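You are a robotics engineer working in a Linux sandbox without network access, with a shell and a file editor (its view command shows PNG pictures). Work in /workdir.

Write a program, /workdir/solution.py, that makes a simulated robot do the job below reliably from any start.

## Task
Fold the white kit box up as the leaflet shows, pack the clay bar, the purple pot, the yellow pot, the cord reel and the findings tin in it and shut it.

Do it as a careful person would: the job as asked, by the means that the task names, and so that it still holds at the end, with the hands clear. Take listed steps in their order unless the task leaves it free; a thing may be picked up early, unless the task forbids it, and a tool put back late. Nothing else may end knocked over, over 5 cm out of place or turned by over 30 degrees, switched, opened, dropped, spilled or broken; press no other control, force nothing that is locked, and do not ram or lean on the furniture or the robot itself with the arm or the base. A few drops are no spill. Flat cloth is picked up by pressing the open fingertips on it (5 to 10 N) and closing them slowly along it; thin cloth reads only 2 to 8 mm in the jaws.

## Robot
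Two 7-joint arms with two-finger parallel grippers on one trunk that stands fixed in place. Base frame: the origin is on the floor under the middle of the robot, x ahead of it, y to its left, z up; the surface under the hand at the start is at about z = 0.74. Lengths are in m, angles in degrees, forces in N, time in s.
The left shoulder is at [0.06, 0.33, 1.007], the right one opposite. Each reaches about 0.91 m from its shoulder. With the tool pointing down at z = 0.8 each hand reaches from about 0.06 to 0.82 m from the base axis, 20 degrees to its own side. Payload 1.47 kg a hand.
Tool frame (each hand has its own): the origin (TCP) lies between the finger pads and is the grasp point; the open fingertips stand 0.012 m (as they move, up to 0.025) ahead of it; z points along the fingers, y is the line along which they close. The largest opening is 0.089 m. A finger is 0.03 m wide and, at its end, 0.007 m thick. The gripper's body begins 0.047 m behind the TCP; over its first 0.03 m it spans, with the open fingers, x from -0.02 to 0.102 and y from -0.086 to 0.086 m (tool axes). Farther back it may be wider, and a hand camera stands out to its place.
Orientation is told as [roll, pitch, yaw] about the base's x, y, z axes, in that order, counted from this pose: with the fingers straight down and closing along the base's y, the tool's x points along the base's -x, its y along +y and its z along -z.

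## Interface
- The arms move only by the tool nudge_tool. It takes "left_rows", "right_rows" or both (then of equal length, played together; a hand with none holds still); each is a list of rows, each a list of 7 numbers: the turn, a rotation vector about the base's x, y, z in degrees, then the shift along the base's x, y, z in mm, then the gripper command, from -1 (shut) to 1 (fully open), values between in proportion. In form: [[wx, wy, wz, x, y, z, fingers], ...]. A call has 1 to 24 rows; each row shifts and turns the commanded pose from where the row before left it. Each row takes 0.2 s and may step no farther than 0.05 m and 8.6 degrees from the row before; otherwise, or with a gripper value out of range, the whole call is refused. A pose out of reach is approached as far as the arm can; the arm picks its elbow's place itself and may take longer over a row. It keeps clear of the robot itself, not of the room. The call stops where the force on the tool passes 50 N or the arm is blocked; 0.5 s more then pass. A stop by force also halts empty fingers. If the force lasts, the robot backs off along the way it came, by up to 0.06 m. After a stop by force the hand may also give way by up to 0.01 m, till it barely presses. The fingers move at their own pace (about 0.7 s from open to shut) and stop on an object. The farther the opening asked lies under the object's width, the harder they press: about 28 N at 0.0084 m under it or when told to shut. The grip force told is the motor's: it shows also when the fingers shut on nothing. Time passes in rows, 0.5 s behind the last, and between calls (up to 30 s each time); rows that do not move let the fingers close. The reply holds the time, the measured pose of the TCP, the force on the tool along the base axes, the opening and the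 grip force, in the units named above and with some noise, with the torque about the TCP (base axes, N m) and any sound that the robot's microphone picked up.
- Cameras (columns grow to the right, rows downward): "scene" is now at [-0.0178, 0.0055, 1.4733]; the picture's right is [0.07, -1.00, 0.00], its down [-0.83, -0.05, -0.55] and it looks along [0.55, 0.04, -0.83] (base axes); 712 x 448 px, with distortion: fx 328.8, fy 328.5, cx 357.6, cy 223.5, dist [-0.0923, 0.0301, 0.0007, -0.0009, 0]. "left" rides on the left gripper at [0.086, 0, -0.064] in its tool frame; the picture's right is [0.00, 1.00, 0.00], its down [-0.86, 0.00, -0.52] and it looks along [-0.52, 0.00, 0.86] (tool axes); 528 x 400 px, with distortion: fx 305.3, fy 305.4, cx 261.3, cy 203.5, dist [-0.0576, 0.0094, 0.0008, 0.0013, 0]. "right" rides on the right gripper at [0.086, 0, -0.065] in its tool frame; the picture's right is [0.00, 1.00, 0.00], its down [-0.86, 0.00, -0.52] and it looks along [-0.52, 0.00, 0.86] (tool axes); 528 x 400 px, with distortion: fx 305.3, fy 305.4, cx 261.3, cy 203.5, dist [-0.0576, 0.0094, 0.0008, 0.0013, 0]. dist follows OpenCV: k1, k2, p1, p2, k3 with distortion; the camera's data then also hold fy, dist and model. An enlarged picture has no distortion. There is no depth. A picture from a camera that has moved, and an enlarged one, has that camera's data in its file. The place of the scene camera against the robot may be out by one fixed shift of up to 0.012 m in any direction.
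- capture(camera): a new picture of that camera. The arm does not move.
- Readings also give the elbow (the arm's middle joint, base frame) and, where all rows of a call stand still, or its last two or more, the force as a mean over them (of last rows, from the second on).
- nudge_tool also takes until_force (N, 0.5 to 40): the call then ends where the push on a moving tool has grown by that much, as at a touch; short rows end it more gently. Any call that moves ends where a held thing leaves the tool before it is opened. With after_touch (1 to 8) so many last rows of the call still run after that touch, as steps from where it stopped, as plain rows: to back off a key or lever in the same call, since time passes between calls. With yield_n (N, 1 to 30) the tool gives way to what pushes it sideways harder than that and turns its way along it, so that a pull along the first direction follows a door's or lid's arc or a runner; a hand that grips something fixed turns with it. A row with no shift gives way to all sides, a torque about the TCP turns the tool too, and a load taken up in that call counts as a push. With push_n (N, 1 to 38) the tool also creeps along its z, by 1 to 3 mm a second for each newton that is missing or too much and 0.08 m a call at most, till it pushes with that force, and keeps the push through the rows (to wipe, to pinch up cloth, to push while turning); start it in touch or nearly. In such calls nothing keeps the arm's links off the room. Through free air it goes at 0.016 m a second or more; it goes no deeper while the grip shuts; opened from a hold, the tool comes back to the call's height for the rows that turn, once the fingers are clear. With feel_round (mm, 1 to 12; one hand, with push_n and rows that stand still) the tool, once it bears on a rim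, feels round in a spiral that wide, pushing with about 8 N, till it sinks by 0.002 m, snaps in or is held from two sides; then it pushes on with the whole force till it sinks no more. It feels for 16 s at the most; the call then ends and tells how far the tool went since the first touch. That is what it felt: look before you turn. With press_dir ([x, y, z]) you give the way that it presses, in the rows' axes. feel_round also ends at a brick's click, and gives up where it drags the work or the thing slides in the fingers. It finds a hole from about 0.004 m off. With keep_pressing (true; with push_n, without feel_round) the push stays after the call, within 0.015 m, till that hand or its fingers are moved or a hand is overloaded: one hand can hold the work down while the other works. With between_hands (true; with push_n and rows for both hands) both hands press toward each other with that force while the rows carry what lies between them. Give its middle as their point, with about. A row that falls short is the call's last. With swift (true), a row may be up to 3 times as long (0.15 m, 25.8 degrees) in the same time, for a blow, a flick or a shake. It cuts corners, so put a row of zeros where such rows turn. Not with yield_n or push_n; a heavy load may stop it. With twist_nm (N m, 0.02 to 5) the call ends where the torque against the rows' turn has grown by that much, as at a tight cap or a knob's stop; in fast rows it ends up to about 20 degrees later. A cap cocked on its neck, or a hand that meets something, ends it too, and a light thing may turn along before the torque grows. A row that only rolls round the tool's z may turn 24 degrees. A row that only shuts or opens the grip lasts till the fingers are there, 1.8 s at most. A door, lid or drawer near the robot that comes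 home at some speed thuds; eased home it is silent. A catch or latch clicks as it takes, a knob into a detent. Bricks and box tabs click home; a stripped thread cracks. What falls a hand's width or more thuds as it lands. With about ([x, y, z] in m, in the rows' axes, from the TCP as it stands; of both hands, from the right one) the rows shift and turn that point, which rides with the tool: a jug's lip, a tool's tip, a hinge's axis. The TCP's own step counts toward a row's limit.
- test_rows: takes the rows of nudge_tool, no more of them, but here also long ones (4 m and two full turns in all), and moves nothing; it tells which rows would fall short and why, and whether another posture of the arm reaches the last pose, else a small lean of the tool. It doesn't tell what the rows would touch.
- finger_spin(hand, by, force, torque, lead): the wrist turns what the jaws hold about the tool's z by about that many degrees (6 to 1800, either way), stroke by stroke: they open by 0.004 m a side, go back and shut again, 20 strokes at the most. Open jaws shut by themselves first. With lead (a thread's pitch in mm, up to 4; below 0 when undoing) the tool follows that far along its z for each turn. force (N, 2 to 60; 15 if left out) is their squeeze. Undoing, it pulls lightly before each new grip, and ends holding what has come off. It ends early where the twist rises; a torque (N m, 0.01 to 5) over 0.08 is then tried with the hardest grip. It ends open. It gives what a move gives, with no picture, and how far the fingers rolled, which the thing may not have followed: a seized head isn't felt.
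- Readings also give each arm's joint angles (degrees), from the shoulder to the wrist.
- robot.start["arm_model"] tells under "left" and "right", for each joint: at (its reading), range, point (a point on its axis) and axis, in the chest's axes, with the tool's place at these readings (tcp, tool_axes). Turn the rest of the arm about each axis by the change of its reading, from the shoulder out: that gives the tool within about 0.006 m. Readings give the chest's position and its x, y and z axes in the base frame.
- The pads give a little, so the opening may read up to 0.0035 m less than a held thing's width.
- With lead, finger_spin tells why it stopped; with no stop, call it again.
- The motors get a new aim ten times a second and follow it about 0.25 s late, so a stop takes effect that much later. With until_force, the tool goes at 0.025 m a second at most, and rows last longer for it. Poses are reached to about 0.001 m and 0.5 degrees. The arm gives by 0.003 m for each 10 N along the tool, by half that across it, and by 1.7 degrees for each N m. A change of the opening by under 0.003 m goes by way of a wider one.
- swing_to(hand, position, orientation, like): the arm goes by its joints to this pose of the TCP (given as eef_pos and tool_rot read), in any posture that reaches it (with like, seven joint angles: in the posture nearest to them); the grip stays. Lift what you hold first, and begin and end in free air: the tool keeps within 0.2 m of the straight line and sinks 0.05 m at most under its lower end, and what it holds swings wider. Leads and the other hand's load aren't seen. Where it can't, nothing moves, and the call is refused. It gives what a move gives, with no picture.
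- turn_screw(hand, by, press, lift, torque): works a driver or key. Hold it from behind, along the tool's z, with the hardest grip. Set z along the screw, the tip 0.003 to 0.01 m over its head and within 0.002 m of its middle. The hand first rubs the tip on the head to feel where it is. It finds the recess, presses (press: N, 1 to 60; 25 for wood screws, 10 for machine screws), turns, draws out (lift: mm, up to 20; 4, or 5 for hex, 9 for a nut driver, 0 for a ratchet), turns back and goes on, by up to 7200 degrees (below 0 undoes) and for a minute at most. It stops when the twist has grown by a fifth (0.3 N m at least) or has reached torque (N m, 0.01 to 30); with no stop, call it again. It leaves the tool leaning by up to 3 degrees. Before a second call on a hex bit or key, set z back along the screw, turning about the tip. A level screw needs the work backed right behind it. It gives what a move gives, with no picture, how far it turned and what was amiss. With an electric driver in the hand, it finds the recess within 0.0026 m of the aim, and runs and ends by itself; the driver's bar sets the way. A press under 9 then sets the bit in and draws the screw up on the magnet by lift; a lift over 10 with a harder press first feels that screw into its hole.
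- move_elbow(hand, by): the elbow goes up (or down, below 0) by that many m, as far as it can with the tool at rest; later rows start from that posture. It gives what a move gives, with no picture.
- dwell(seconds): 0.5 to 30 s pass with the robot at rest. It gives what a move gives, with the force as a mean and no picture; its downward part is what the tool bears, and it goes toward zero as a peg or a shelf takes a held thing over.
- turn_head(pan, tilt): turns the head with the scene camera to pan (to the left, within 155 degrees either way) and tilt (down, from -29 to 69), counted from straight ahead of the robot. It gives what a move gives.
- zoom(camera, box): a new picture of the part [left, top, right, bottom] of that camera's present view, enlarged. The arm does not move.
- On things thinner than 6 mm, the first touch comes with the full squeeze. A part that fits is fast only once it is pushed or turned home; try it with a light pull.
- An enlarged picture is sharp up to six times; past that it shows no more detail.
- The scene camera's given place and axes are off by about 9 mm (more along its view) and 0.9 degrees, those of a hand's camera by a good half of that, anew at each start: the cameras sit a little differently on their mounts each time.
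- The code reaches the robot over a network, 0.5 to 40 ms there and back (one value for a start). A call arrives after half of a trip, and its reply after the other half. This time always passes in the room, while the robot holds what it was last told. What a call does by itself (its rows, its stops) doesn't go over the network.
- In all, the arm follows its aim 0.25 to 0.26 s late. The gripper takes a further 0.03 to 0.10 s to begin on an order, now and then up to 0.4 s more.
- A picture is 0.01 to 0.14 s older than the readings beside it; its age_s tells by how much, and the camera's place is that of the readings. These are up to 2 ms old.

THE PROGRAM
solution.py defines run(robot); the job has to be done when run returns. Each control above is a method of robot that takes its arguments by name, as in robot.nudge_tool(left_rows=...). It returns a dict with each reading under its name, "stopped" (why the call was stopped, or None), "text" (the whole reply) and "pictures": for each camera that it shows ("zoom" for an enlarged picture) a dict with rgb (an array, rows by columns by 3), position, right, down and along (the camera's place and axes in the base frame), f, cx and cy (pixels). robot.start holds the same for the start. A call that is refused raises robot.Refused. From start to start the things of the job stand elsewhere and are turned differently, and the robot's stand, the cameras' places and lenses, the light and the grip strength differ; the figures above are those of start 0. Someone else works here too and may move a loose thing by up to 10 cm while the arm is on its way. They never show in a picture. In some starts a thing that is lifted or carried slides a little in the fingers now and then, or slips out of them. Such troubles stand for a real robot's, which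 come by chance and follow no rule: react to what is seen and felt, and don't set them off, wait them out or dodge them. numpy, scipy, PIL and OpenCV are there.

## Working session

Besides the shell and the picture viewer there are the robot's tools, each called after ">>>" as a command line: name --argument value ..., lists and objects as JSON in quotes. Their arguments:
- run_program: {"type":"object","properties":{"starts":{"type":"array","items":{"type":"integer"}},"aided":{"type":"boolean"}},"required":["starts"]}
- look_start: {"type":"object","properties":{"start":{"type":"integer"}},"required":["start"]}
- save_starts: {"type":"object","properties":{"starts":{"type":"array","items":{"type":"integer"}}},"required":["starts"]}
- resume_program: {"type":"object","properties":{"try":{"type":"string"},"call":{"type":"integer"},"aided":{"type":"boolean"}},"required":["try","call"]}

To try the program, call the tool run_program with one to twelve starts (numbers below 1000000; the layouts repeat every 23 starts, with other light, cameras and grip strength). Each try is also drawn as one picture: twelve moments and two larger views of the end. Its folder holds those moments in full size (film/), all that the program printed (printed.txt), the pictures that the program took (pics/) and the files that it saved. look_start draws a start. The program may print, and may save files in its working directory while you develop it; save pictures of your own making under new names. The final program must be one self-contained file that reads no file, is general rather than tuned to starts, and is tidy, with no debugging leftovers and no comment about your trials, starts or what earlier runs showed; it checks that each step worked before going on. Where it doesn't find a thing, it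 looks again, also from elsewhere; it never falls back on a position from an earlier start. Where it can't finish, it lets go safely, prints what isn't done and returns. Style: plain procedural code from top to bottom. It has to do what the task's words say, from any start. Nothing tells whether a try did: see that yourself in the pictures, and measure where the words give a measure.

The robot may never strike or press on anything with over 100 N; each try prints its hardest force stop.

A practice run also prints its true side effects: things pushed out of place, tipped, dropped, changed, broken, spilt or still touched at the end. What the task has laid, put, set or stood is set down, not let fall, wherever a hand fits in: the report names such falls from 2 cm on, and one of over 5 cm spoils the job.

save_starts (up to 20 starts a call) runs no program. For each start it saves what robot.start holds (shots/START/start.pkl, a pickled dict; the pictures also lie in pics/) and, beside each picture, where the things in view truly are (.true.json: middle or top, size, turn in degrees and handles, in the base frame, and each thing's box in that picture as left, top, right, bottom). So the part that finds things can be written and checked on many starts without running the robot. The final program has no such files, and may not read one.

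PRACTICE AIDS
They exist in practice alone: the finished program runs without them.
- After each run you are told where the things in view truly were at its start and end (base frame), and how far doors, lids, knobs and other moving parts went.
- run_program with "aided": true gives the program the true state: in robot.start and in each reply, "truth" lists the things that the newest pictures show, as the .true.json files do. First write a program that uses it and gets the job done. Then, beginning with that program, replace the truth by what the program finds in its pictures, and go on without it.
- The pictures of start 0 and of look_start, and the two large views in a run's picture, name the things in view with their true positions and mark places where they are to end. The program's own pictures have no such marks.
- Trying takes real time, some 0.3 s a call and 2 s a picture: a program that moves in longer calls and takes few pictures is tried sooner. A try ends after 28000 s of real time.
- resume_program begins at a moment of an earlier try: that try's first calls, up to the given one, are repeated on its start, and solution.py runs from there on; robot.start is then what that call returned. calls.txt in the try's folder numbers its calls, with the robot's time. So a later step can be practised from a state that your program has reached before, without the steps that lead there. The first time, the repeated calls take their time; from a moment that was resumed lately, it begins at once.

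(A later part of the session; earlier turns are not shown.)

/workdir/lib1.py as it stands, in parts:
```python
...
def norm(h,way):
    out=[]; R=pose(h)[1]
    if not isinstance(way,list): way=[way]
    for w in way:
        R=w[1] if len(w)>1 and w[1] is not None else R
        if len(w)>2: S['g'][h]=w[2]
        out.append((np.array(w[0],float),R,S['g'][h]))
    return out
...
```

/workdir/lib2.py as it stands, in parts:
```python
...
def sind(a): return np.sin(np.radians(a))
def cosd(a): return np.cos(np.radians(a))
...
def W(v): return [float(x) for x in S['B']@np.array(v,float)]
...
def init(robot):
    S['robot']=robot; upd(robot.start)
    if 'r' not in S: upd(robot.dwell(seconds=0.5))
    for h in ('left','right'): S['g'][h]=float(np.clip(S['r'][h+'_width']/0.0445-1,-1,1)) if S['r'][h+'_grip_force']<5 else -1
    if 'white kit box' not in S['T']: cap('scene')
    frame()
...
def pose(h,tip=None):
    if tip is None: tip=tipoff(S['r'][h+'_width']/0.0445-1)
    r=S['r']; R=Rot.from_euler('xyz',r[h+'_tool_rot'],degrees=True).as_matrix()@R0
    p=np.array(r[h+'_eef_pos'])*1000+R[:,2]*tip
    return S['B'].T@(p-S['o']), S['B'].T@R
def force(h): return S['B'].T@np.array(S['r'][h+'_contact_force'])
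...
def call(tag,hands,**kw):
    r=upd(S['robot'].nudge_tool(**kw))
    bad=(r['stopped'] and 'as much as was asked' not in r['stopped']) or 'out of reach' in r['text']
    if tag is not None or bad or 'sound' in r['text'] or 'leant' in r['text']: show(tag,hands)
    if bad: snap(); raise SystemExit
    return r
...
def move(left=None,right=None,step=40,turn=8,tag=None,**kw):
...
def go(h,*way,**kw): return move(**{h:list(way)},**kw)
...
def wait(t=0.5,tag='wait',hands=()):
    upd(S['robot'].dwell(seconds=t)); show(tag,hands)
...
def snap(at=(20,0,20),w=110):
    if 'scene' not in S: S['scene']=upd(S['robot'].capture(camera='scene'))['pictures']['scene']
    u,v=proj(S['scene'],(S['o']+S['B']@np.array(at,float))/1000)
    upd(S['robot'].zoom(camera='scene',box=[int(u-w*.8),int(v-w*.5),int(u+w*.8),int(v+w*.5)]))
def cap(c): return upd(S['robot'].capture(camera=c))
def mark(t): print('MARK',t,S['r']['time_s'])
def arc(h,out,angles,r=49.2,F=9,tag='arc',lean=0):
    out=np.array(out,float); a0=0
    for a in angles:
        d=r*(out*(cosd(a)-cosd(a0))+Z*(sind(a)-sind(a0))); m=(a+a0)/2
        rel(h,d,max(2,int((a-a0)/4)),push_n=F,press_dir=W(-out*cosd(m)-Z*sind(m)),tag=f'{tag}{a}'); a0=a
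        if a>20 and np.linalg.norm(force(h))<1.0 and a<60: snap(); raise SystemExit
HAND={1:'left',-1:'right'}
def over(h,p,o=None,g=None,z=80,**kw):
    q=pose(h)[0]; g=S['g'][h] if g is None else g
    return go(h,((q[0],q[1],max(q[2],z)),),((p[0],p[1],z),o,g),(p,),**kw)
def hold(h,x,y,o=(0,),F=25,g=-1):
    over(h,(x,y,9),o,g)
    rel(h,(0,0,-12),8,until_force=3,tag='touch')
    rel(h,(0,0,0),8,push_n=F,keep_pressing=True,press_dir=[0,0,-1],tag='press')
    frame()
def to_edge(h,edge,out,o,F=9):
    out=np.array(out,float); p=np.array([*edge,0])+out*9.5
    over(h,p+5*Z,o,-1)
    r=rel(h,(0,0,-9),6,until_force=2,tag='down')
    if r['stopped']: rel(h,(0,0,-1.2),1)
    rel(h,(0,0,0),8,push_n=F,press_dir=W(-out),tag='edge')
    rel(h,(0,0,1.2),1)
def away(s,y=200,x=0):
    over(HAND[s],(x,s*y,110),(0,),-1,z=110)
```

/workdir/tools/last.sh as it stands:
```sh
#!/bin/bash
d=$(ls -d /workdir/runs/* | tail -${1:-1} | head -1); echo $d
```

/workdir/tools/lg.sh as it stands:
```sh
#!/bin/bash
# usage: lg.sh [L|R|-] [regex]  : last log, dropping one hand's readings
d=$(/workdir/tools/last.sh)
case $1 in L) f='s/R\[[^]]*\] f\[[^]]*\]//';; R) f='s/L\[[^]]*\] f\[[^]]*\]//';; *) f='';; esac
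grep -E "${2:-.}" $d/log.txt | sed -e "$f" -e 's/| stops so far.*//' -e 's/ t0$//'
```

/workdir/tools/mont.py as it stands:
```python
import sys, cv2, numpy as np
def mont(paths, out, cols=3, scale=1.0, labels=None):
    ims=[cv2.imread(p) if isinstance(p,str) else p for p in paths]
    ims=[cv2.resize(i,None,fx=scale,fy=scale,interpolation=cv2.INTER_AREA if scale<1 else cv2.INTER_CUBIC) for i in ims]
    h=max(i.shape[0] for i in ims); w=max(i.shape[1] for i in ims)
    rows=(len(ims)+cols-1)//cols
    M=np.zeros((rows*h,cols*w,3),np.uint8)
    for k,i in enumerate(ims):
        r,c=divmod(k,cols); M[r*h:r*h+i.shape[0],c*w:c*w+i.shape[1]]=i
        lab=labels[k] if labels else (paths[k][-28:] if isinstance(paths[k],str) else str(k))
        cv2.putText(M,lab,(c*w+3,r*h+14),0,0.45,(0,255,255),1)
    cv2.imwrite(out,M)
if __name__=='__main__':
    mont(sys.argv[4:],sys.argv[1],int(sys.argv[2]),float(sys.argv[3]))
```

View /workdir/view/a.png

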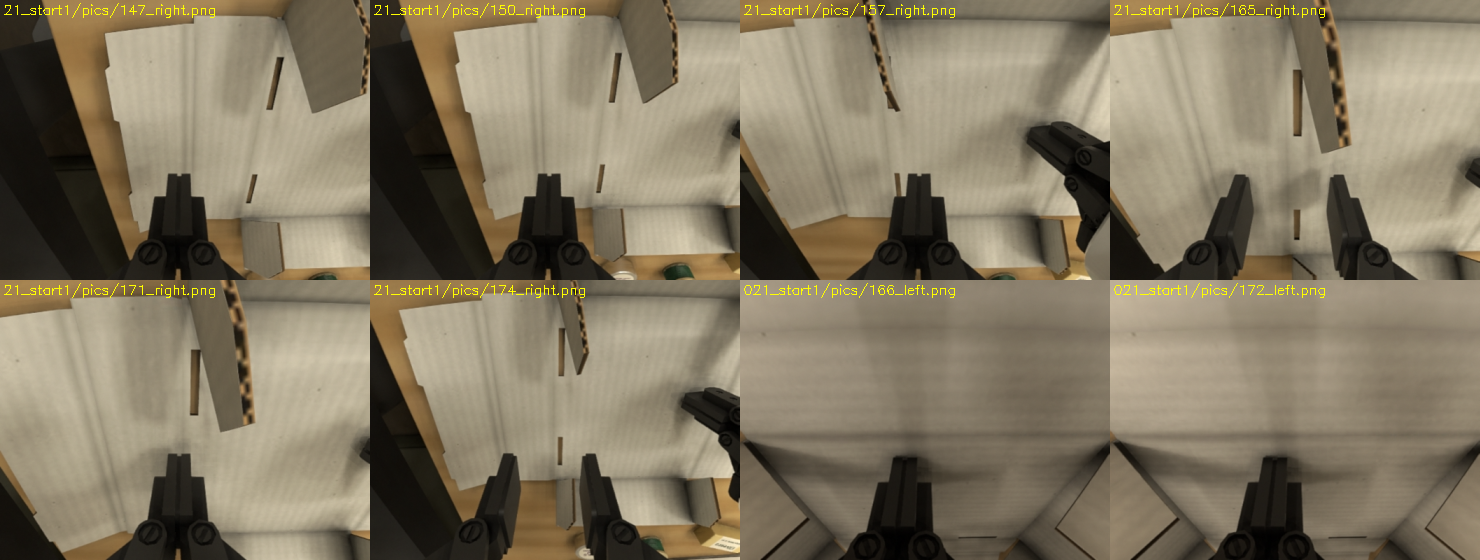

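```bash
cd /workdir && cat > steps2.py <<'E'
def side(s):
    h=HAND[s]
    to_edge(h,(0,s*138.2),(0,s,0),(0,))
    arc(h,(0,s,0),(12,24,36,48,60,75,90,105,116))
    wait(8,hands=[h])
    go(h,(pose(h)[0]+(0,s*10,20),),((0,s*130,80),),tag='off')
def ear(s,e,dw=0.5):
    h=HAND[s]
    P=lambda x,y,z=24:((e*x,s*y,z),)
    over(h,P(122,120,13)[0],(-s*90,0,s*15),tag='ear')
    for q in ((122,95,13),(120,80,13),(114,66,16),(102,54,22),(85,48),(68,46),(50,52),(40,60),(36,68)):
        go(h,P(*q),step=10,tag=f'e{q}')
    wait(dw,hands=[h])
    go(h,P(40,55),P(50,50,80),step=20,tag='eoff')
def front():
    h='right'; o=(0,)
    hold('left',50,15,(0,15,0))
    P=lambda x,z:((x,0,z),)
    to_edge(h,(-179.5,0),(-1,0,0),(90,),F=8)
    arc(h,(-1,0,0),(12,24,36,48,60,72),r=52,F=7)
    wait(3,hands=[h])
    go(h,P(-165,60),P(-200,60),((-200,0,8),(0,)),tag='back')
    for a in (20,30,40,50,60,70,80):
        go(h,P(-76.6-98*cosd(a)-15.5,1.5+98*sind(a)-24),step=8,tag=f'a{a}')
    cap(h); mark('mid')
    for x,z,az in ((-95,73,30),(-80,73,60),(-65,73,90),(-55,70,90),(-47,65,90),(-43,58,90)):
        go(h,((x,0,z),(az,)),step=8,tag=f'f{x},{z}')
        if z in (70,58): cap(h)
    mark('top')
    go(h,((-67,0,58),None,0),((-67,0,58),),((-67,0,58),),((-67,0,58),),tag='open')
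    for x,z in ((-67,48),(-68,38),(-69,28),(-70,18)):
        go(h,P(x,z),step=8,tag=f'f{x},{z}')
    cap(h)
    for g in (-0.3,-0.6,-0.8,-1): go(h,((-73,0,18),None,g),((-73,0,18),),((-73,0,18),),tag=f'g{g}')
    cap(h)
    go(h,((-73,0,18),None,-0.2),((-73,0,18),),((-73,0,18),),((-73,0,80),),tag='out')
    cap(h)
E
cat lib2.py steps2.py > solution.py; cat >> solution.py <<'E'
def run(robot):
    init(robot)
    move(left=((0,200,250),(0,),-1),right=((0,-150,300),(0,),-1))
    snap()
    hold('left',0,60); side(-1)
    away(1); hold('right',0,-60); side(1)
    mark('sides')
    ear(1,-1); ear(1,1)
    away(1); snap(); away(-1,150); hold('left',0,60)
    ear(-1,-1); ear(-1,1)
    away(-1,150); away(1)
    snap(); mark('ears')
    front()
E
```

```text
(no output)
```

>>> run_program --starts '[1]' --aided true

```text
start 1: the program ran to its end; ended at 22 s after 15 calls; force stops 0; side effects: kit box is still touched; picture: runs/023_start1/film.png
truly, at the start (base frame, m): white kit box middle [0.452, 0.022, 0.741], turned -93.0 degrees; clay bar middle [0.616, -0.189, 0.751], turned 156.0 degrees; white kit box inside top [0.453, 0.022, 0.743], turned -93.0 degrees; purple pot middle [0.814, -0.069, 0.752], turned 102.0 degrees; yellow pot middle [0.819, -0.151, 0.752], turned -52.0 degrees; cord reel middle [0.519, -0.214, 0.752], turned 44.0 degrees; findings tin middle [0.431, -0.196, 0.75], turned 174.0 degrees; white kit box left side middle [0.457, 0.136, 0.741], turned to 0.0 degrees (shut 90.0, open 0.0); white kit box left front ear middle [0.355, 0.141, 0.741], turned to -0.0 degrees (shut 90.0, open 0.0); white kit box left back ear middle [0.558, 0.13, 0.741], turned to 0.0 degrees (shut 90.0, open 0.0); white kit box front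 wall middle [0.35, 0.027, 0.741], turned to -0.0 degrees (shut 90.0, open 0.0); white kit box back wall middle [0.553, 0.017, 0.741], turned to -0.0 degrees (shut 90.0, open 0.0); white kit box wall top middle [0.323, 0.029, 0.741], turned to -0.0 degrees (shut 90.0, open 0.0); white kit box inner wall middle [0.295, 0.03, 0.741], turned to 0.0 degrees (shut 90.0, open 0.0); white kit box right side middle [0.446, -0.091, 0.741], turned to 0.0 degrees (shut 90.0, open 0.0); leaflet middle [0.61, -0.359, 0.873], turned -180.0 degrees
truly, at the end (base frame, m): white kit box middle [0.454, 0.021, 0.741], turned -93.0 degrees; clay bar middle [0.616, -0.189, 0.751], turned 156.0 degrees; white kit box inside top [0.455, 0.021, 0.743], turned -93.0 degrees; purple pot middle [0.814, -0.069, 0.752], turned 102.0 degrees; yellow pot middle [0.819, -0.151, 0.752], turned -52.0 degrees; cord reel middle [0.519, -0.214, 0.752], turned 44.0 degrees; findings tin middle [0.431, -0.196, 0.75], turned 174.0 degrees; white kit box right side middle [0.448, -0.093, 0.743], turned to 3.2 degrees (shut 90.0, open 0.0); white kit box left side middle [0.459, 0.134, 0.741], turned to 0.1 degrees (shut 90.0, open 0.0); white kit box right back ear middle [0.548, -0.098, 0.743], turned to 0.0 degrees (shut 90.0, open 0.0); white kit box right front ear middle [0.345, -0.087, 0.743], turned to 0.0 degrees (shut 90.0, open 0.0); white kit box left back ear middle [0.56, 0.129, 0.742], turned to 0.1 degrees (shut 90.0, open 0.0); white kit box left front ear middle [0.357, 0.14, 0.742], turned to 0.0 degrees (shut 90.0, open 0.0); white kit box back wall middle [0.555, 0.016, 0.741], turned to 0.1 degrees (shut 90.0, open 0.0); white kit box front wall middle [0.352, 0.026, 0.742], turned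 to 0.0 degrees (shut 90.0, open 0.0); white kit box wall top middle [0.325, 0.028, 0.742], turned to -0.0 degrees (shut 90.0, open 0.0)
truly, parts that move: white kit box left side turns from 90 (shut) to 0 (open) degrees: 0 at the start, 0 to 0.1 on the way, 0.1 at the end; white kit box left front ear turns from 90 (shut) to 0 (open) degrees: -0 at the start, -0 to -0 on the way, 0 at the end; white kit box left back ear turns from 90 (shut) to 0 (open) degrees: 0 at the start, 0 to 0.1 on the way, 0.1 at the end; white kit box front wall turns from 90 (shut) to 0 (open) degrees: -0 at the start, -0 to -0 on the way, 0 at the end; white kit box back wall turns from 90 (shut) to 0 (open) degrees: -0 at the start, -0 to 0.1 on the way, 0.1 at the end; white kit box wall top turns from 90 (shut) to 0 (open) degrees: -0 at the start, -0 to -0 on the way, -0 at the end; white kit box inner wall turns from 90 (shut) to 0 (open) degrees: 0 at the start, 0 to 0 on the way, -0 at the end; white kit box right side turns from 90 (shut) to 0 (open) degrees: 0 at the start, 0 to 20 on the way, 3.2 at the end
```

```bash
cd /workdir && tools/lg.sh - | sed -n '/MARK sides/,$p' | grep -vE 'e\((85|68|50|102)'
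```

```text
(no output)
```

```bash
cd /workdir && tools/lg.sh - ; grep -h -A4 -E 'down:' runs/01[678]*/log.txt | cut -c1-90
```

```text
[9] touch: L[-0.2 62.2 3.4] f[0.4 0.8 0.8] box[0 0 1] y-93 t0 STOP touch
[11] press: L[1.4 60.8 2.9] f[-7.2 3.3 24.1] 
[15] down: R[-0.3 -147.7 0.4] f[-1.2 -0.5 2.5] STOP touch
[18] edge: R[0.3 -143.9 0.3] f[-1.9 -8.7 5.9] 
[20] arc12: R[0.6 -142.5 8.7] f[2.7 -10.3 -1.7] RS10 
[21] arc24: R[0.5 -140. 17.8] f[0.5 -11.5 0.3] RS20 
[22] arc36: R[0.5 -123.7 27.4] f[-0. 0.5 -0.3] RS3 box[1 0 1] y-93
[16] down: R[0. -147.6 0.4] f[0.4 0.1 0.3] STOP touch
[19] edge: R[1.8 -143.6 0.3] f[-2.3 -10.4 6.5] 
[20] arc12: R[1.9 -143. 8.5] f[1.6 -7.7 -1.9] RS10 
[22] arc24: R[1.9 -139.8 17.7] f[1.3 -8.9 -0.1] RS21 box[1 0 1] y-96 t0
[23] arc36: R[2.3 -133.8 27.9] f[0.2 -11.9 1.7] RS35 
--
[43] down: L[-0.1 149.1 -4.4] f[-0.2 0.5 0.1] STOP touch
[46] edge: L[-0.1 148.9 -4.6] f[-4.8 9.8 4.8] 
[48] arc12: L[0.3 140.3 5.1] f[0.1 -0.6 0.4] 
[49] arc24: L[0.8 126.9 12.1] f[-0.4 0.1 -0.9] 
--
[15] down: R[-0.1 -148.1 0.5] f[-0.3 0.2 0.3] STOP touch
[18] edge: R[0.2 -143.7 0.3] f[0.7 -8.8 5. ] 
[20] arc12: R[0.5 -142.4 8.7] f[2. -9.2 -2. ] RS10 
[21] arc24: R[0.2 -139.7 18.4] f[1.1 -10.2 -0.2] RS22 box[1 0 1] y-93 t0
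[22] arc36: R[0.3 -133.9 28.1] f[-0.4 -9.7 1.9] RS35 
--
[42] down: L[1.6 148.5 0.5] f[0.2 -0.5 0.3] STOP touch
[46] edge: L[1.4 144.3 0.4] f[-2.3 8.9 6.3] 
[48] arc12: L[1.3 142.9 8.3] f[1.1 8.9 -1. ] LS10 
[49] arc24: L[1. 140. 18.1] f[1.9 11.4 -0.8] LS22 
[50] arc36: L[1. 134.5 28.2] f[-0.5 10. 2.2] LS35 
--
[15] down: R[-0.5 -147.8 0.5] f[-0.2 -0.3 0.1] STOP touch
[18] edge: R[0.6 -143.5 0.3] f[-0.3 -9.1 4.9] 
[20] arc12: R[0.9 -142.3 8.7] f[1.4 -8.2 -1.8] RS10 
[21] arc24: R[0.9 -139.2 18.8] f[1.4 -10.7 -0.1] RS22 
[22] arc36: R[0.9 -133.4 28.8] f[-0.4 -10.3 1.8] RS36 box[1 0 1] y-93 t0
--
[43] down: L[1.4 148.7 0.5] f[-0.2 -0.4 -0.4] STOP touch
[46] edge: L[2.2 143.8 0.3] f[-0.5 7.8 4.9] 
[47] arc12: L[1.9 142.8 9. ] f[1.6 8.8 -1.4] LS10 
[48] arc24: L[2. 139.7 18.7] f[1.3 10. -0.9] LS22 
[50] arc36: L[1.7 134. 28.8] f[0.1 9.3 1.6] LS36 
```

```bash
cd /workdir && python3 - <<'E'
s=open('steps2.py').read()
s='''def raise_edge(h,edge,out,o,r,F,angles=(28,55)):
    out=np.array(out,float)
    for attempt in range(3):
        to_edge(h,edge,out,o,F); a0=0; ok=True
        for a in angles:
            A=np.linspace(a0,a,int((a-a0)/7)+1); m=(a+a0)/2
            rows=[[0,0,0,*W(r*(out*(cosd(q)-cosd(p))+Z*(sind(q)-sind(p)))),-1] for p,q in zip(A,A[1:])]
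            call(f'arc{a}',[h],**{h+'_rows':rows},push_n=F,press_dir=W(-out*cosd(m)-Z*sind(m))); a0=a
            if np.linalg.norm(force(h))<2.5: ok=False; break
        p=pose(h)[0]
        go(h,(p+(0,0,15),),((*(np.array(edge)+out[:2]*18),p[2]+15),),tag='off')
        if ok: return
    raise SystemExit
def fold_over(h,hinge,out,r,top,dw,a0=25):
    out=np.array(out,float); H=np.array([*hinge,1.5]); way=[(H+out*(r+18)+Z*3,)]
    for a in (30,45,60,75,90): way.append((H+out*(r*cosd(a)+14)+Z*max(3,r*sind(a)-20),))
    for a in np.linspace(100,top,4):
        q=r-13; way.append((H+out*(q*cosd(a)+1.5*sind(a)+12.5)+Z*(q*sind(a)-1.5*cosd(a)-8),))
    go(h,*way,step=12,tag='fold')
    wait(dw,hands=[h])
    go(h,way[5],(way[4][0]+out*20+50*Z,),step=20,tag='off')
def side(s):
    h=HAND[s]
    raise_edge(h,(0,s*138.2),(0,s,0),(0,),49.2,14)
    fold_over(h,(0,s*89),(0,s,0),49.2,127,8)
'''+s[s.index('def ear'):]
s=s.replace("""    to_edge(h,(-179.5,0),(-1,0,0),(90,),F=8)
    arc(h,(-1,0,0),(12,24,36,48,60,72),r=52,F=7)
    wait(3,hands=[h])
    go(h,P(-165,60),P(-200,60),((-200,0,8),(0,)),tag='back')
""","""    raise_edge(h,(-179.5,0),(-1,0,0),(90,),52,8,(28,55,80))
    go(h,((-200,0,60),(0,)),P(-200,8),tag='back')
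""")
open('steps2.py','w').write(s)
E
cat > main.py <<'E'
def run(robot):
    init(robot)
    move(left=((0,200,250),(0,),-1),right=((0,-150,300),(0,),-1))
    snap()
    hold('left',0,60); side(-1)
    away(1); hold('right',0,-60); side(1)
    mark('sides')
    ear(1,-1); ear(1,1)
    away(1); snap(); away(-1,150); hold('left',0,60)
    ear(-1,-1); ear(-1,1)
    away(-1,150); away(1)
    snap(); mark('ears')
    front()
E
cat lib2.py steps2.py main.py > solution.py
```

```text
(no output)
```

>>> run_program --starts '[1]' --aided true

```text
start 1: the program ran to its end; ended at 130 s after 75 calls; force stops 0; side effects: kit box is still touched; picture: runs/024_start1/film.png
truly, at the start (base frame, m): white kit box middle [0.452, 0.022, 0.741], turned -93.0 degrees; clay bar middle [0.616, -0.189, 0.751], turned 156.0 degrees; white kit box inside top [0.453, 0.022, 0.743], turned -93.0 degrees; purple pot middle [0.814, -0.069, 0.752], turned 102.0 degrees; yellow pot middle [0.819, -0.151, 0.752], turned -52.0 degrees; cord reel middle [0.519, -0.214, 0.752], turned 44.0 degrees; findings tin middle [0.431, -0.196, 0.75], turned 174.0 degrees; white kit box left side middle [0.457, 0.136, 0.741], turned to 0.0 degrees (shut 90.0, open 0.0); white kit box left front ear middle [0.355, 0.141, 0.741], turned to -0.0 degrees (shut 90.0, open 0.0); white kit box left back ear middle [0.558, 0.13, 0.741], turned to 0.0 degrees (shut 90.0, open 0.0); white kit box front wall middle [0.35, 0.027, 0.741], turned to -0.0 degrees (shut 90.0, open 0.0); white kit box back wall middle [0.553, 0.017, 0.741], turned to -0.0 degrees (shut 90.0, open 0.0); white kit box wall top middle [0.323, 0.029, 0.741], turned to -0.0 degrees (shut 90.0, open 0.0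); white kit box inner wall middle [0.295, 0.03, 0.741], turned to 0.0 degrees (shut 90.0, open 0.0); white kit box right side middle [0.446, -0.091, 0.741], turned to 0.0 degrees (shut 90.0, open 0.0); leaflet middle [0.61, -0.359, 0.873], turned -180.0 degrees
truly, at the end (base frame, m): white kit box middle [0.46, 0.022, 0.741], turned -93.0 degrees; clay bar middle [0.616, -0.189, 0.751], turned 156.0 degrees; white kit box inside top [0.462, 0.022, 0.743], turned -93.0 degrees; purple pot middle [0.814, -0.069, 0.752], turned 102.0 degrees; yellow pot middle [0.819, -0.151, 0.752], turned -52.0 degrees; cord reel middle [0.519, -0.214, 0.752], turned 44.0 degrees; findings tin middle [0.431, -0.196, 0.75], turned 174.0 degrees; white kit box left side middle [0.466, 0.134, 0.751], turned to 23.5 degrees (shut 90.0, open 0.0); white kit box right front ear middle [0.382, -0.047, 0.776], turned to 88.0 degrees (shut 90.0, open 0.0); white kit box left front ear middle [0.39, 0.126, 0.778], turned to 86.1 degrees (shut 90.0, open 0.0); white kit box right side middle [0.455, -0.077, 0.764], turned to 64.8 degrees (shut 90.0, open 0.0); white kit box left back ear middle [0.566, 0.129, 0.751], turned to -1.0 degrees (shut 90.0, open 0.0); white kit box front wall middle [0.359, 0.028, 0.742], turned to 0.0 degrees (shut 90.0, open 0.0); white kit box back wall middle [0.561, 0.017, 0.741], turned to 0.1 degrees (shut 90.0, open 0.0); white kit box wall top middle [0.331, 0.029, 0.742], turned to -0.0 degrees (shut 90.0, open 0.0); white kit box inner wall middle [0.304, 0.03, 0.742], turned to -0.0 degrees (shut 90.0, open 0.0)
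truly, parts that move: white kit box left side turns from 90 (shut) to 0 (open) degrees: 0 at the start, 0 to 127 on the way, 23.5 at the end; white kit box left front ear turns from 90 (shut) to 0 (open) degrees: -0 at the start, -0 to 161.1 on the way, 86.1 at the end; white kit box left back ear turns from 90 (shut) to 0 (open) degrees: 0 at the start, -3.5 to 0.1 on the way, -1 at the end; white kit box front wall turns from 90 (shut) to 0 (open) degrees: -0 at the start, -0 to -0 on the way, 0 at the end; white kit box back wall turns from 90 (shut) to 0 (open) degrees: -0 at the start, -0 to 0.2 on the way, 0.1 at the end; white kit box wall top turns from 90 (shut) to 0 (open) degrees: -0 at the start, -0 to -0 on the way, -0 at the end; white kit box inner wall turns from 90 (shut) to 0 (open) degrees: 0 at the start, 0 to 0 on the way, -0 at the end; white kit box right side turns from 90 (shut) to 0 (open) degrees: 0 at the start, 0 to 124.4 on the way, 64.8 at the end
```

```bash
cd /workdir && tools/lg.sh - | grep -vE 'e\((85|68|50|102|40)'
```

```text
[9] touch: L[-0.2 62.4 3.5] f[0.4 0.1 0.8] box[0 0 1] y-93 t0 STOP touch
[12] press: L[1.6 61.2 3. ] f[-7.6 4. 23.7] 
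[16] down: R[0.2 -147.5 0.4] f[-0.7 -0.3 -0.4] STOP touch
[18] edge: R[0.7 -142.9 0.3] f[-2.8 -13.8 7.1] box[1 0 1] y-93
[20] arc28: R[1. -137.1 21.6] f[0.4 -13.5 2.3] RS26 
[22] arc55: R[1.3 -116.9 42.6] f[-2.2 -10.1 9.9] RS61 
[23] off: R[-1.5 -150.6 55.3] f[-0.5 -0.2 0.6] RS27 
[27] fold: R[1.6 -82.4 24.2] f[-0.5 -2.8 2.6] RS124 
[36] wait: R[1.7 -82.3 24.2] f[-0.2 -2.6 1.9] 
[37] off: R[-1.2 -134.2 77.2] f[0.4 0. 0. ] RS73 
[42] touch: R[0.6 -60.3 3.1] f[0.3 0.5 0.5] STOP touch
[45] press: R[1.3 -59.4 2.9] f[-6.8 -7.3 25.7] 
[49] down: L[-0.3 149.1 0.5] f[-0.4 0.2 -0.1] box[0 1 1] y-93 t0 STOP touch
[52] edge: L[0.6 143.6 0.5] f[-0.9 13.4 4.3] 
[54] arc28: L[0.9 137.6 22.4] f[0.2 15.3 3. ] LS27 
[55] arc55: L[0.9 118. 42.8] f[-2.8 8.4 8.6] LS61 
[56] off: L[-0.1 149.6 55.5] f[0.2 -0.6 -0.2] LS27 
[61] fold: L[0.4 82.6 23.8] f[-0. 2.9 1.4] LS126 
[69] wait: L[0.6 82.4 23.5] f[0.8 2.2 1.1] 
[71] off: L[-1.8 135.3 78.3] f[0.1 -0.1 -0.6] LS74 box[2 1 1] y-93
MARK sides 71.1
[75] ear: L[-118.3 120.8 13.1] f[0.8 0.4 0.7] 
[76] e(122, 95, 13): L[-123.2 94.4 12.3] f[-0.1 0.7 -0.7] LF18 
[77] e(120, 80, 13): L[-121.5 79.2 13.9] f[-0.2 1.1 0.1] LF35 
[78] e(114, 66, 16): L[-114.1 66.4 15.2] f[-0.2 -0.2 0.7] LS76 LF51 
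[85] e(36, 68): L[-36.7 67.4 23.7] f[-0.4 -0.3 -0.3] LS66 LF161 
[86] wait: L[-36.7 67.3 23.8] f[-0.9 -0.1 0.2] 
[88] eoff: L[-49.5 50.9 80. ] f[0.3 0.3 -0.2] LF86 
[90] ear: L[130.1 129.2 23.2] f[4.8 10.9 11.8] LS41 LB-4 
[91] e(122, 95, 13): L[116.4 88.2 6.9] f[1. 3.8 6. ] LS0 LB-0 
[92] e(120, 80, 13): L[116.6 77. 8.7] f[0.5 0.2 1.3] LS23 LB-1 
[93] e(114, 66, 16): L[115.2 66.2 15.7] f[0.8 0. 0. ] 
[100] e(36, 68): L[36.4 67.7 23.9] f[-0.2 0.2 -0.1] 
[101] wait: L[36.4 67.6 23.8] f[-0.2 0.2 0.7] 
[103] eoff: L[50.7 49.8 80.6] f[-0.6 -0.8 0.2] 
[112] touch: L[-0.3 59.9 3.3] f[0.8 0.2 1.8] STOP touch
[114] press: L[1.6 59. 2.8] f[-8.2 5. 24.7] box[4 1 1] y-93
[118] ear: R[-121.9 -120.6 11.8] f[-0.1 0.5 -0.5] 
[119] e(122, 95, 13): R[-122.1 -95. 14.2] f[0.7 -0.6 0.6] RS75 RF18 
[120] e(120, 80, 13): R[-119.9 -79.9 12. ] f[-0.1 -0.3 0. ] RF35 
[121] e(114, 66, 16): R[-114.6 -66.5 16.4] f[-0.6 -1.9 -0.7] RS76 RF51 
[127] e(36, 68): R[-36.2 -68.8 24. ] f[-0.8 0.2 0.3] RS65 RF164 
[128] wait: R[-36.1 -68.6 24.1] f[-0.9 0.7 -0.8] 
[130] eoff: R[-49.7 -50.3 75.6] f[-0.8 0.4 -0.8] RF88 | right hand out of reach, approached as far as the arm can: row 5 (row 5: the arm would meet the other arm; short by 0.004 m and 0.0 degrees)
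```

```bash
cd /workdir && python3 - <<'E'
s=open('steps2.py').read()
a=s.index('def ear'); b=s.index('def front')
s=s[:a]+'''def ear(s,e,dw=0.5):
    h=HAND[s]
    P=lambda x,y,z=24:((e*x,s*y,z),)
    over(h,P(120,132,10)[0],(0,0,s*15),tag='ear')
    go(h,*[P(*q) for q in ((120,95,10),(120,78,11),(114,64,15),(102,53,21),(85,48),(68,46),(50,52),(40,62),(36,72))],step=10,tag='e')
    wait(dw,hands=[h])
    go(h,P(42,58),P(45,70,80),step=20,tag='eoff')
'''+s[b:]
open('steps2.py','w').write(s)
s=open('lib2.py').read()
s=s.replace("((p[0],p[1],z),o,g),(p,),**kw)","((p[0],p[1],z),o,g),((p[0],p[1],z),),(p,),**kw)").replace("return go(h,((q[0],q[1],max(q[2],z)),),","return go(h,((q[0],q[1],max(q[2],z)),),((q[0],q[1],max(q[2],z)),),")
open('lib2.py','w').write(s)
E
cat lib2.py steps2.py main.py > solution.py
```

```text
(no output)
```

>>> run_program --starts '[1]' --aided true

```text
start 1: the program ran to its end; ended at 184 s after 103 calls; force stops 0; side effects: kit box is still touched; picture: runs/025_start1/film.png
truly, at the start (base frame, m): white kit box middle [0.452, 0.022, 0.741], turned -93.0 degrees; clay bar middle [0.616, -0.189, 0.751], turned 156.0 degrees; white kit box inside top [0.453, 0.022, 0.743], turned -93.0 degrees; purple pot middle [0.814, -0.069, 0.752], turned 102.0 degrees; yellow pot middle [0.819, -0.151, 0.752], turned -52.0 degrees; cord reel middle [0.519, -0.214, 0.752], turned 44.0 degrees; findings tin middle [0.431, -0.196, 0.75], turned 174.0 degrees; white kit box left side middle [0.457, 0.136, 0.741], turned to 0.0 degrees (shut 90.0, open 0.0); white kit box left front ear middle [0.355, 0.141, 0.741], turned to -0.0 degrees (shut 90.0, open 0.0); white kit box left back ear middle [0.558, 0.13, 0.741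], turned to 0.0 degrees (shut 90.0, open 0.0); white kit box front wall middle [0.35, 0.027, 0.741], turned to -0.0 degrees (shut 90.0, open 0.0); white kit box back wall middle [0.553, 0.017, 0.741], turned to -0.0 degrees (shut 90.0, open 0.0); white kit box wall top middle [0.323, 0.029, 0.741], turned to -0.0 degrees (shut 90.0, open 0.0); white kit box inner wall middle [0.295, 0.03, 0.741], turned to 0.0 degrees (shut 90.0, open 0.0); white kit box right side middle [0.446, -0.091, 0.741], turned to 0.0 degrees (shut 90.0, open 0.0); leaflet middle [0.61, -0.359, 0.873], turned -180.0 degrees
truly, at the end (base frame, m): white kit box middle [0.468, 0.018, 0.741], turned -93.0 degrees; clay bar middle [0.616, -0.189, 0.751], turned 156.0 degrees; white kit box inside top [0.469, 0.018, 0.743], turned -93.0 degrees; purple pot middle [0.814, -0.069, 0.752], turned 102.0 degrees; yellow pot middle [0.819, -0.151, 0.752], turned -52.0 degrees; cord reel middle [0.519, -0.214, 0.752], turned 44.0 degrees; findings tin middle [0.431, -0.196, 0.75], turned 174.0 degrees; white kit box back wall middle [0.569, 0.013, 0.742], turned to 0.3 degrees (shut 90.0, open 0.0); white kit box left back ear middle [0.546, 0.091, 0.776], turned to 86.9 degrees (shut 90.0, open 0.0); white kit box inner wall middle [0.325, 0.026, 0.777], turned to 4.8 degrees (shut 90.0, open 0.0); white kit box right back ear middle [0.537, -0.062, 0.776], turned to 89.4 degrees (shut 90.0, open 0.0); white kit box front wall middle [0.367, 0.024, 0.747], turned to 12.7 degrees (shut 90.0, open 0.0); white kit box left front ear middle [0.398, 0.097, 0.777], turned to 87.9 degrees (shut 90.0, open 0.0); white kit box wall top middle [0.341, 0.025, 0.755], turned to 37.1 degrees (shut 90.0, open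 0.0); white kit box right front ear middle [0.389, -0.052, 0.777], turned to 86.7 degrees (shut 90.0, open 0.0); white kit box left side middle [0.473, 0.119, 0.763], turned to 61.3 degrees (shut 90.0, open 0.0)
truly, parts that move: white kit box left side turns from 90 (shut) to 0 (open) degrees: 0 at the start, 0 to 125.8 on the way, 61.3 at the end; white kit box left front ear turns from 90 (shut) to 0 (open) degrees: -0 at the start, -0 to 162.8 on the way, 87.9 at the end; white kit box left back ear turns from 90 (shut) to 0 (open) degrees: 0 at the start, 0 to 162.4 on the way, 86.9 at the end; white kit box front wall turns from 90 (shut) to 0 (open) degrees: -0 at the start, -0 to 36.1 on the way, 12.7 at the end; white kit box back wall turns from 90 (shut) to 0 (open) degrees: -0 at the start, -0 to 0.3 on the way, 0.3 at the end; white kit box wall top turns from 90 (shut) to 0 (open) degrees: -0 at the start, -0 to 78.5 on the way, 37.1 at the end; white kit box inner wall turns from 90 (shut) to 0 (open) degrees: 0 at the start, 0 to 19.3 on the way, 4.8 at the end; white kit box right side turns from 90 (shut) to 0 (open) degrees: 0 at the start, 0 to 125 on the way, 61.9 at the end
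```

```bash
cd /workdir && tools/lg.sh - | sed -n '/MARK sides/,$p' | grep -vE '\] (wait|ear)';  d=$(tools/last.sh); python3 tools/mont.py view/a.png 3 0.7 $(ls $d/pics/*right.png | tail -n +2| tail -6)
```

```text
MARK sides 72.6
[81] e: L[-36.3 73. 24.4] f[0.4 -0.4 0.6] LS62 LF163 
[84] eoff: L[-45.9 70.8 78.8] f[-0.3 0.6 0.1] LF89 
[92] e: L[38. 72.3 23.8] f[0.6 -0.5 0.3] LB162 
[95] eoff: L[43.8 70.6 79.6] f[0.2 1. 0.5] LS61 LB87 
[104] touch: L[-0.6 60.8 3.5] f[0. 0. 0.8] STOP touch
[106] press: L[1. 60.1 3.2] f[-9.2 4.3 25.3] box[3 0 1] y-93
[115] e: R[-34.3 -71.4 23.6] f[0.8 1.1 0.8] RS63 RF163 
[117] eoff: R[-45.7 -69.4 79.8] f[-0.3 0.8 0.8] RF87 
[127] e: R[35.8 -72.6 22.7] f[0.3 1.1 -0.6] RB165 box[2 -1 1] y-93
[130] eoff: R[45.3 -69.9 80. ] f[0.5 0.9 -0.4] RS62 RB90 
MARK ears 133.9
[138] touch: L[50.5 15.8 7.1] f[1.2 -0.6 0.4] STOP touch
[140] press: L[53. 14.2 6.4] f[-8.5 5.7 23.8] box[4 -3 1] y-93
[145] down: R[-188.7 -0.5 0.6] f[-0.9 0.3 -0.8] STOP touch
[148] edge: R[-183.9 -0.2 0.4] f[-7.7 -0.6 8.5] box[2 0 1] y-93
[150] arc28: R[-177.6 -1.3 22.5] f[-8.1 -1.4 2. ] FW6 WT7 IW7 box[4 -1 1] y-93
[151] arc55: R[-160.3 -0.7 41.5] f[-7.5 -1.3 4. ] FW1 WT32 IW19 
[153] arc80: R[-136.8 -0.5 50.4] f[-4. -2. 3.1] FW2 WT62 IW18 box[6 -1 1] y-93
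[154] off: R[-195.9 1.2 64.3] f[0.2 -0.2 0.3] FW0 WT27 IW5 
[157] back: R[-198.4 0. 9.1] f[0.5 0.7 0.7] 
[158] a20: R[-184.4 -1.5 10.3] f[-0.3 0.4 -0.2] 
[159] a30: R[-178.4 -0.1 26.6] f[-1.4 -1.1 0.4] FW2 WT30 IW6 
[160] a40: R[-166.7 -0.1 40.4] f[-2.2 -0.8 -0.3] FW5 WT41 IW9 
[162] a50: R[-154.4 0.2 52.8] f[-1.4 1.3 -0.4] FW11 WT48 IW11 
[163] a60: R[-142.3 -0.5 62.4] f[-2.7 -0.7 -0.1] FW16 WT54 IW13 
[164] a70: R[-126.2 -0.4 69.6] f[-2.9 -1.3 0.6] FW24 WT61 IW15 
[165] a80: R[-108.1 -0. 73.4] f[-2.2 -1.4 0.1] FW33 WT68 
MARK mid 165.0
[166] f-95,73: R[-94.8 -0.3 72.8] f[-1.1 -1.3 0.6] FW36 WT78 
[168] f-80,73: R[-80.1 1.1 73.7] f[0.6 -0.3 0.7] FW13 WT37 IW5 
[169] f-65,73: R[-65.2 0.2 73.2] f[0.2 -1.2 -0.2] 
[170] f-55,70: R[-56. -0.4 69.5] f[-1. -0.8 -0.8] 
[171] f-47,65: R[-46.1 0.5 65.6] f[-0.2 0.8 0.3] 
[172] f-43,58: R[-42.7 -0.2 57.9] f[-0.6 -0. -0.2] 
MARK top 171.8
[173] open: R[-67.6 0.5 57.7] f[-0.6 0.6 -0.3] w44 
[174] f-67,48: R[-67.1 -0.6 48. ] f[-0.4 0.2 -0.5] w44 
[175] f-68,38: R[-68.1 0.3 37.3] f[0.6 0.2 -0.8] w44 
[176] f-69,28: R[-68.2 -0. 27.9] f[-0.5 0.1 0.8] w44 
[177] f-70,18: R[-70.9 -0.2 18.8] f[0.6 0.3 -0.9] w44 
[178] g-0.3: R[-73.3 0.1 18.1] f[0.1 -0.2 -0.1] w32 
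[179] g-0.6: R[-72.8 -0.3 17.6] f[0.2 0. 0. ] w18 
[181] g-0.8: R[-72.9 0. 17.9] f[0.6 -0.3 -0.1] w9 
[182] g-1: R[-73.1 -0.1 17.8] f[-1.3 -0.9 -0.3] 
[184] out: R[-73. -0.4 80.3] f[-0.5 -0.7 -0.3] w36 
```

View /workdir/view/a.png

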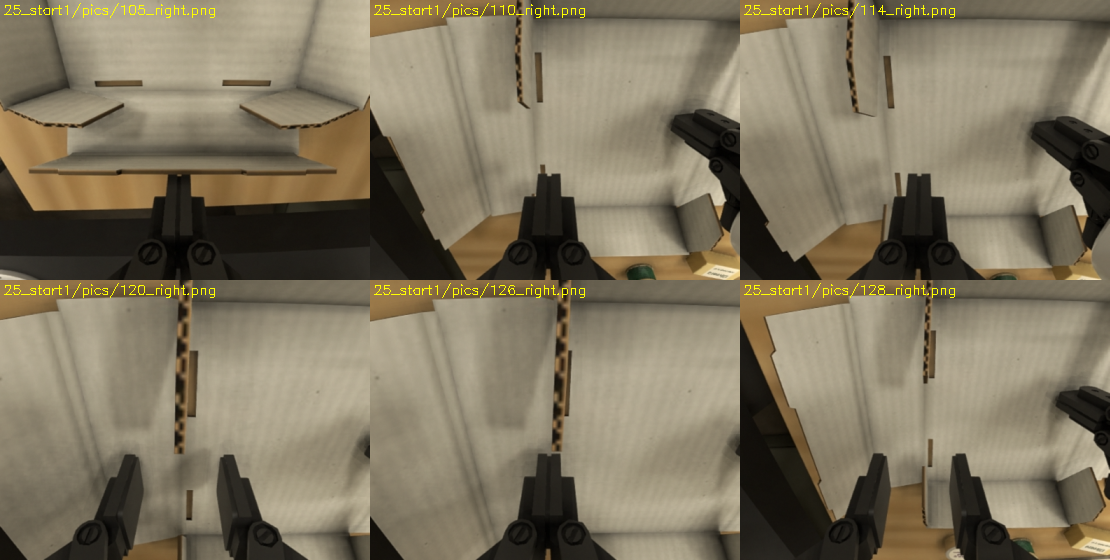

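```bash
cd /workdir && python3 - <<'E'
s=open('steps2.py').read()
s=s[:s.index('def front')]+'''def restand(s):
    h=HAND[s]
    over(h,(0,s*140,15),(0,))
    go(h,((0,s*115,20),),((0,s*102,24),),step=10,tag='re'); wait(4,hands=[h])
    go(h,((0,s*135,24),),((0,s*140,80),),tag='reoff')
def front():
    h='right'
    hold('left',50,15,(0,15,0))
    P=lambda x,z:((x,0,z),)
    raise_edge(h,(-179.5,0),(-1,0,0),(90,),52,8,(28,55,62))
    go(h,((-205,0,50),(0,-15,0)),P(-205,6),P(-190,6),tag='back')
    way=[(-175,15)]+[(-76.6-95*cosd(a)-9.3,1.5+95*sind(a)-25.3) for a in (32,42,52)]+[(-76.6-77*cosd(a)-16,1.5+77*sind(a)-4) for a in (58,70,82)]
    for x,z in way: go(h,P(x,z),step=8,tag=f'a{x:.0f},{z:.0f}')
    cap(h); mark('mid')
    for x,z,az,l in ((-88,76,30,-10),(-75,76,60,-5),(-63,74,90,0),(-55,69,90,0),(-48,62,90,0),(-45,54,90,0),(-45,48,90,0)):
        go(h,((x,0,z),(az,l,0)),step=8,tag=f'f{x},{z}')
        if z in (69,48): cap(h)
    mark('top')
    go(h,((-67,0,48),None,0),((-67,0,48),),((-67,0,48),),((-67,0,48),),tag='open')
    for x,z in ((-68,38),(-69,28),(-70,18)):
        go(h,P(x,z),step=8,tag=f'f{x},{z}')
    cap(h)
    for g in (-0.3,-0.6,-0.8,-1): go(h,((-73,0,18),None,g),((-73,0,18),),((-73,0,18),),tag=f'g{g}')
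    cap(h)
    go(h,((-73,0,18),None,-0.2),((-73,0,18),),((-73,0,18),),((-73,0,80),),tag='out')
    cap(h)
'''
open('steps2.py','w').write(s)
E
cat lib2.py steps2.py > solution.py; cat >> solution.py <<'E'
def run(robot):
    init(robot); snap()
    hold('left',0,60); restand(-1); away(1); hold('right',0,-60); restand(1); away(-1,150)
    front()
E
grep -n -B1 -A1 ' 133.9' runs/025_start1/calls.txt
```

```text
59-59 131.4 s nudge_tool
60:60 133.9 s nudge_tool
61:61 133.9 s zoom
62-62 136.6 s nudge_tool
```

>>> resume_program --try "025_start1" --call 61 --aided true

```text
start 1: the program ran to its end; ended at 207 s after 50 calls; force stops 1, the hardest at 60 N; side effects: kit box is still touched; kit box inner is still touched; picture: runs/026_start1/film.png
truly, at the start (base frame, m): white kit box middle [0.452, 0.022, 0.741], turned -93.0 degrees; clay bar middle [0.616, -0.189, 0.751], turned 156.0 degrees; white kit box inside top [0.453, 0.022, 0.743], turned -93.0 degrees; purple pot middle [0.814, -0.069, 0.752], turned 102.0 degrees; yellow pot middle [0.819, -0.151, 0.752], turned -52.0 degrees; cord reel middle [0.519, -0.214, 0.752], turned 44.0 degrees; findings tin middle [0.431, -0.196, 0.75], turned 174.0 degrees; white kit box left side middle [0.457, 0.136, 0.741], turned to 0.0 degrees (shut 90.0, open 0.0); white kit box left front ear middle [0.355, 0.141, 0.741], turned to -0.0 degrees (shut 90.0, open 0.0); white kit box left back ear middle [0.558, 0.13, 0.741], turned to 0.0 degrees (shut 90.0, open 0.0); white kit box front wall middle [0.35, 0.027, 0.741], turned to -0.0 degrees (shut 90.0, open 0.0); white kit box back wall middle [0.553, 0.017, 0.741], turned to -0.0 degrees (shut 90.0, open 0.0); white kit box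 wall top middle [0.323, 0.029, 0.741], turned to -0.0 degrees (shut 90.0, open 0.0); white kit box inner wall middle [0.295, 0.03, 0.741], turned to 0.0 degrees (shut 90.0, open 0.0); white kit box right side middle [0.446, -0.091, 0.741], turned to 0.0 degrees (shut 90.0, open 0.0); leaflet middle [0.61, -0.359, 0.873], turned -180.0 degrees
truly, at the end (base frame, m): white kit box middle [0.475, 0.019, 0.741], turned -93.0 degrees; clay bar middle [0.616, -0.189, 0.751], turned 156.0 degrees; white kit box inside top [0.477, 0.018, 0.743], turned -93.0 degrees; purple pot middle [0.814, -0.069, 0.752], turned 102.0 degrees; yellow pot middle [0.819, -0.151, 0.752], turned -52.0 degrees; cord reel middle [0.519, -0.214, 0.752], turned 44.0 degrees; findings tin middle [0.431, -0.196, 0.75], turned 174.0 degrees; white kit box inner wall middle [0.432, 0.021, 0.804], turned to 13.5 degrees (shut 90.0, open 0.0); white kit box wall top middle [0.407, 0.022, 0.792], turned to 46.4 degrees (shut 90.0, open 0.0); white kit box back wall middle [0.576, 0.013, 0.741], turned to 0.0 degrees (shut 90.0, open 0.0); white kit box left back ear middle [0.553, 0.085, 0.773], turned to 87.4 degrees (shut 90.0, open 0.0); white kit box front wall middle [0.402, 0.023, 0.766], turned to 96.6 degrees (shut 90.0, open 0.0); white kit box right back ear middle [0.545, -0.055, 0.773], turned to 89.1 degrees (shut 90.0, open 0.0); white kit box left front ear middle [0.42, 0.093, 0.773], turned to 118.6 degrees (shut 90.0, open 0.0); white kit box right front ear middle [0.413, -0.05, 0.772], turned to 119.8 degrees (shut 90.0, open 0.0); white kit box left side middle [0.48, 0.115, 0.765], turned to 72.6 degrees (shut 90.0, open 0.0)
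truly, parts that move: white kit box left side turns from 90 (shut) to 0 (open) degrees: 0 at the start, 0 to 123.4 on the way, 72.6 at the end; white kit box left front ear turns from 90 (shut) to 0 (open) degrees: -0 at the start, -0 to 164.4 on the way, 118.6 at the end; white kit box left back ear turns from 90 (shut) to 0 (open) degrees: 0 at the start, 0 to 163.6 on the way, 87.4 at the end; white kit box front wall turns from 90 (shut) to 0 (open) degrees: -0 at the start, -0.1 to 98.4 on the way, 96.6 at the end; white kit box back wall turns from 90 (shut) to 0 (open) degrees: -0 at the start, -0 to 0.3 on the way, 0 at the end; white kit box wall top turns from 90 (shut) to 0 (open) degrees: -0 at the start, -0 to 49.8 on the way, 46.4 at the end; white kit box inner wall turns from 90 (shut) to 0 (open) degrees: 0 at the start, 0 to 19.9 on the way, 13.5 at the end; white kit box right side turns from 90 (shut) to 0 (open) degrees: 0 at the start, 0 to 126.1 on the way, 74.2 at the end
```

```bash
cd /workdir && tools/lg.sh - | grep -vE '\] (wait|ear|touch|down)';  d=$(tools/last.sh); python3 tools/mont.py view/a.png 3 0.7 $(ls $d/pics/*right.png | tail -6)
```

```text
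[138] press: L[1.7 59.7 2.9] f[-8.7 3.8 25. ] 
[142] re: R[0.8 -103.5 24. ] f[-0.6 -0.5 -0.8] RS90 box[1 0 1] y-93
[147] reoff: R[-0.3 -141. 80.7] f[-0.3 -0.7 -0.7] RS74 
[156] press: R[1.4 -58.7 3. ] f[-6.5 -6.2 24.5] 
[160] re: L[0.2 103.5 24.2] f[-0.3 0.6 -0.7] LS90 
[166] reoff: L[0.3 139.7 78.9] f[0.4 0.1 0.6] LS72 
[174] press: L[53.8 12.9 6.2] f[-7.5 3.6 22.7] box[4 -2 1] y-93
[182] edge: R[-184. -0. 0.3] f[-8.2 -1.6 7. ] 
[184] arc28: R[-177.3 -1.4 22.6] f[-8.4 -0. 1.1] FW6 WT8 IW7 box[4 -1 1] y-93
[185] arc55: R[-160.7 -1.1 41.9] f[-7.2 -1.6 3.6] FW2 WT30 IW20 
[186] arc62: R[-153.8 -1.3 45.7] f[-5. -1.4 4.5] FW-0 WT41 box[6 -1 1] y-93
[187] off: R[-194.6 0.5 61.4] f[0.3 -0.2 -0.5] WT15 IW4 
[191] back: R[-187.7 0.1 5.5] f[0.8 -0.1 0.4] 
[192] a-175,15: R[-177.3 0.7 15.3] f[-3.3 0.7 0.3] WT24 IW10 
[193] a-166,27: R[-166.5 0.2 26.9] f[-2.6 -0.4 1.2] FW6 WT31 IW13 
[194] a-156,40: R[-156.6 -0.1 38.9] f[-2.4 1.5 -0.9] FW13 WT34 IW14 
[195] a-144,51: R[-144.6 -0.7 50.3] f[-2.3 -0. -0.7] FW22 WT37 IW16 
[196] a-133,63: R[-132.9 0.3 63.9] f[-2.5 -1.3 -1. ] FW37 WT32 IW13 
[198] a-119,70: R[-119.2 0.7 70.7] f[-3.6 -1. 2.1] FW47 WT34 
[199] a-103,74: R[-103.3 0.2 74.7] f[-1.4 0.2 2.2] FW59 
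MARK mid 198.6
[200] f-88,76: R[-87.3 -1.4 74.3] f[-1.1 -1.2 0.6] FW76 WT28 IW11 
[201] f-75,76: R[-75.8 0.1 76. ] f[-2. -0.9 -0.2] FW84 WT26 IW10 
[203] f-63,74: R[-62.3 1. 74.5] f[-0.7 0.2 1.2] LF98 RF97 FW92 
[204] f-55,69: R[-55. -0.1 70. ] f[-2.1 2.3 3.2] LF106 RF107 FW95 WT31 IW12 
[204] f-48,62: R[-47.8 -0. 63.7] f[-2.1 -0.7 5.1] LF118 RF119 FW97 WT42 IW16 
[205] f-45,54: R[-45.3 -0.2 59.9] f[-5.5 -5.9 17.8] LS74 LF124 RF126 FW98 WT48 
[206] f-45,48: R[-44.2 -0.1 58.8] f[-13.2 -12.1 39.8] LF126 RF128 WT50 
MARK top 206.3
[207] open: R[-41.6 -0.3 61.6] f[-0.5 -1.3 5.1] w7 LS73 LF119 RF120 FW97 WT46 IW14 box[9 -1 1] y-93 t0 STOP stopped in row 2 (right hand): the force on the tool passed its limit at 60 N (the readings are from after the stop); the commanded pose is now the measured one
```

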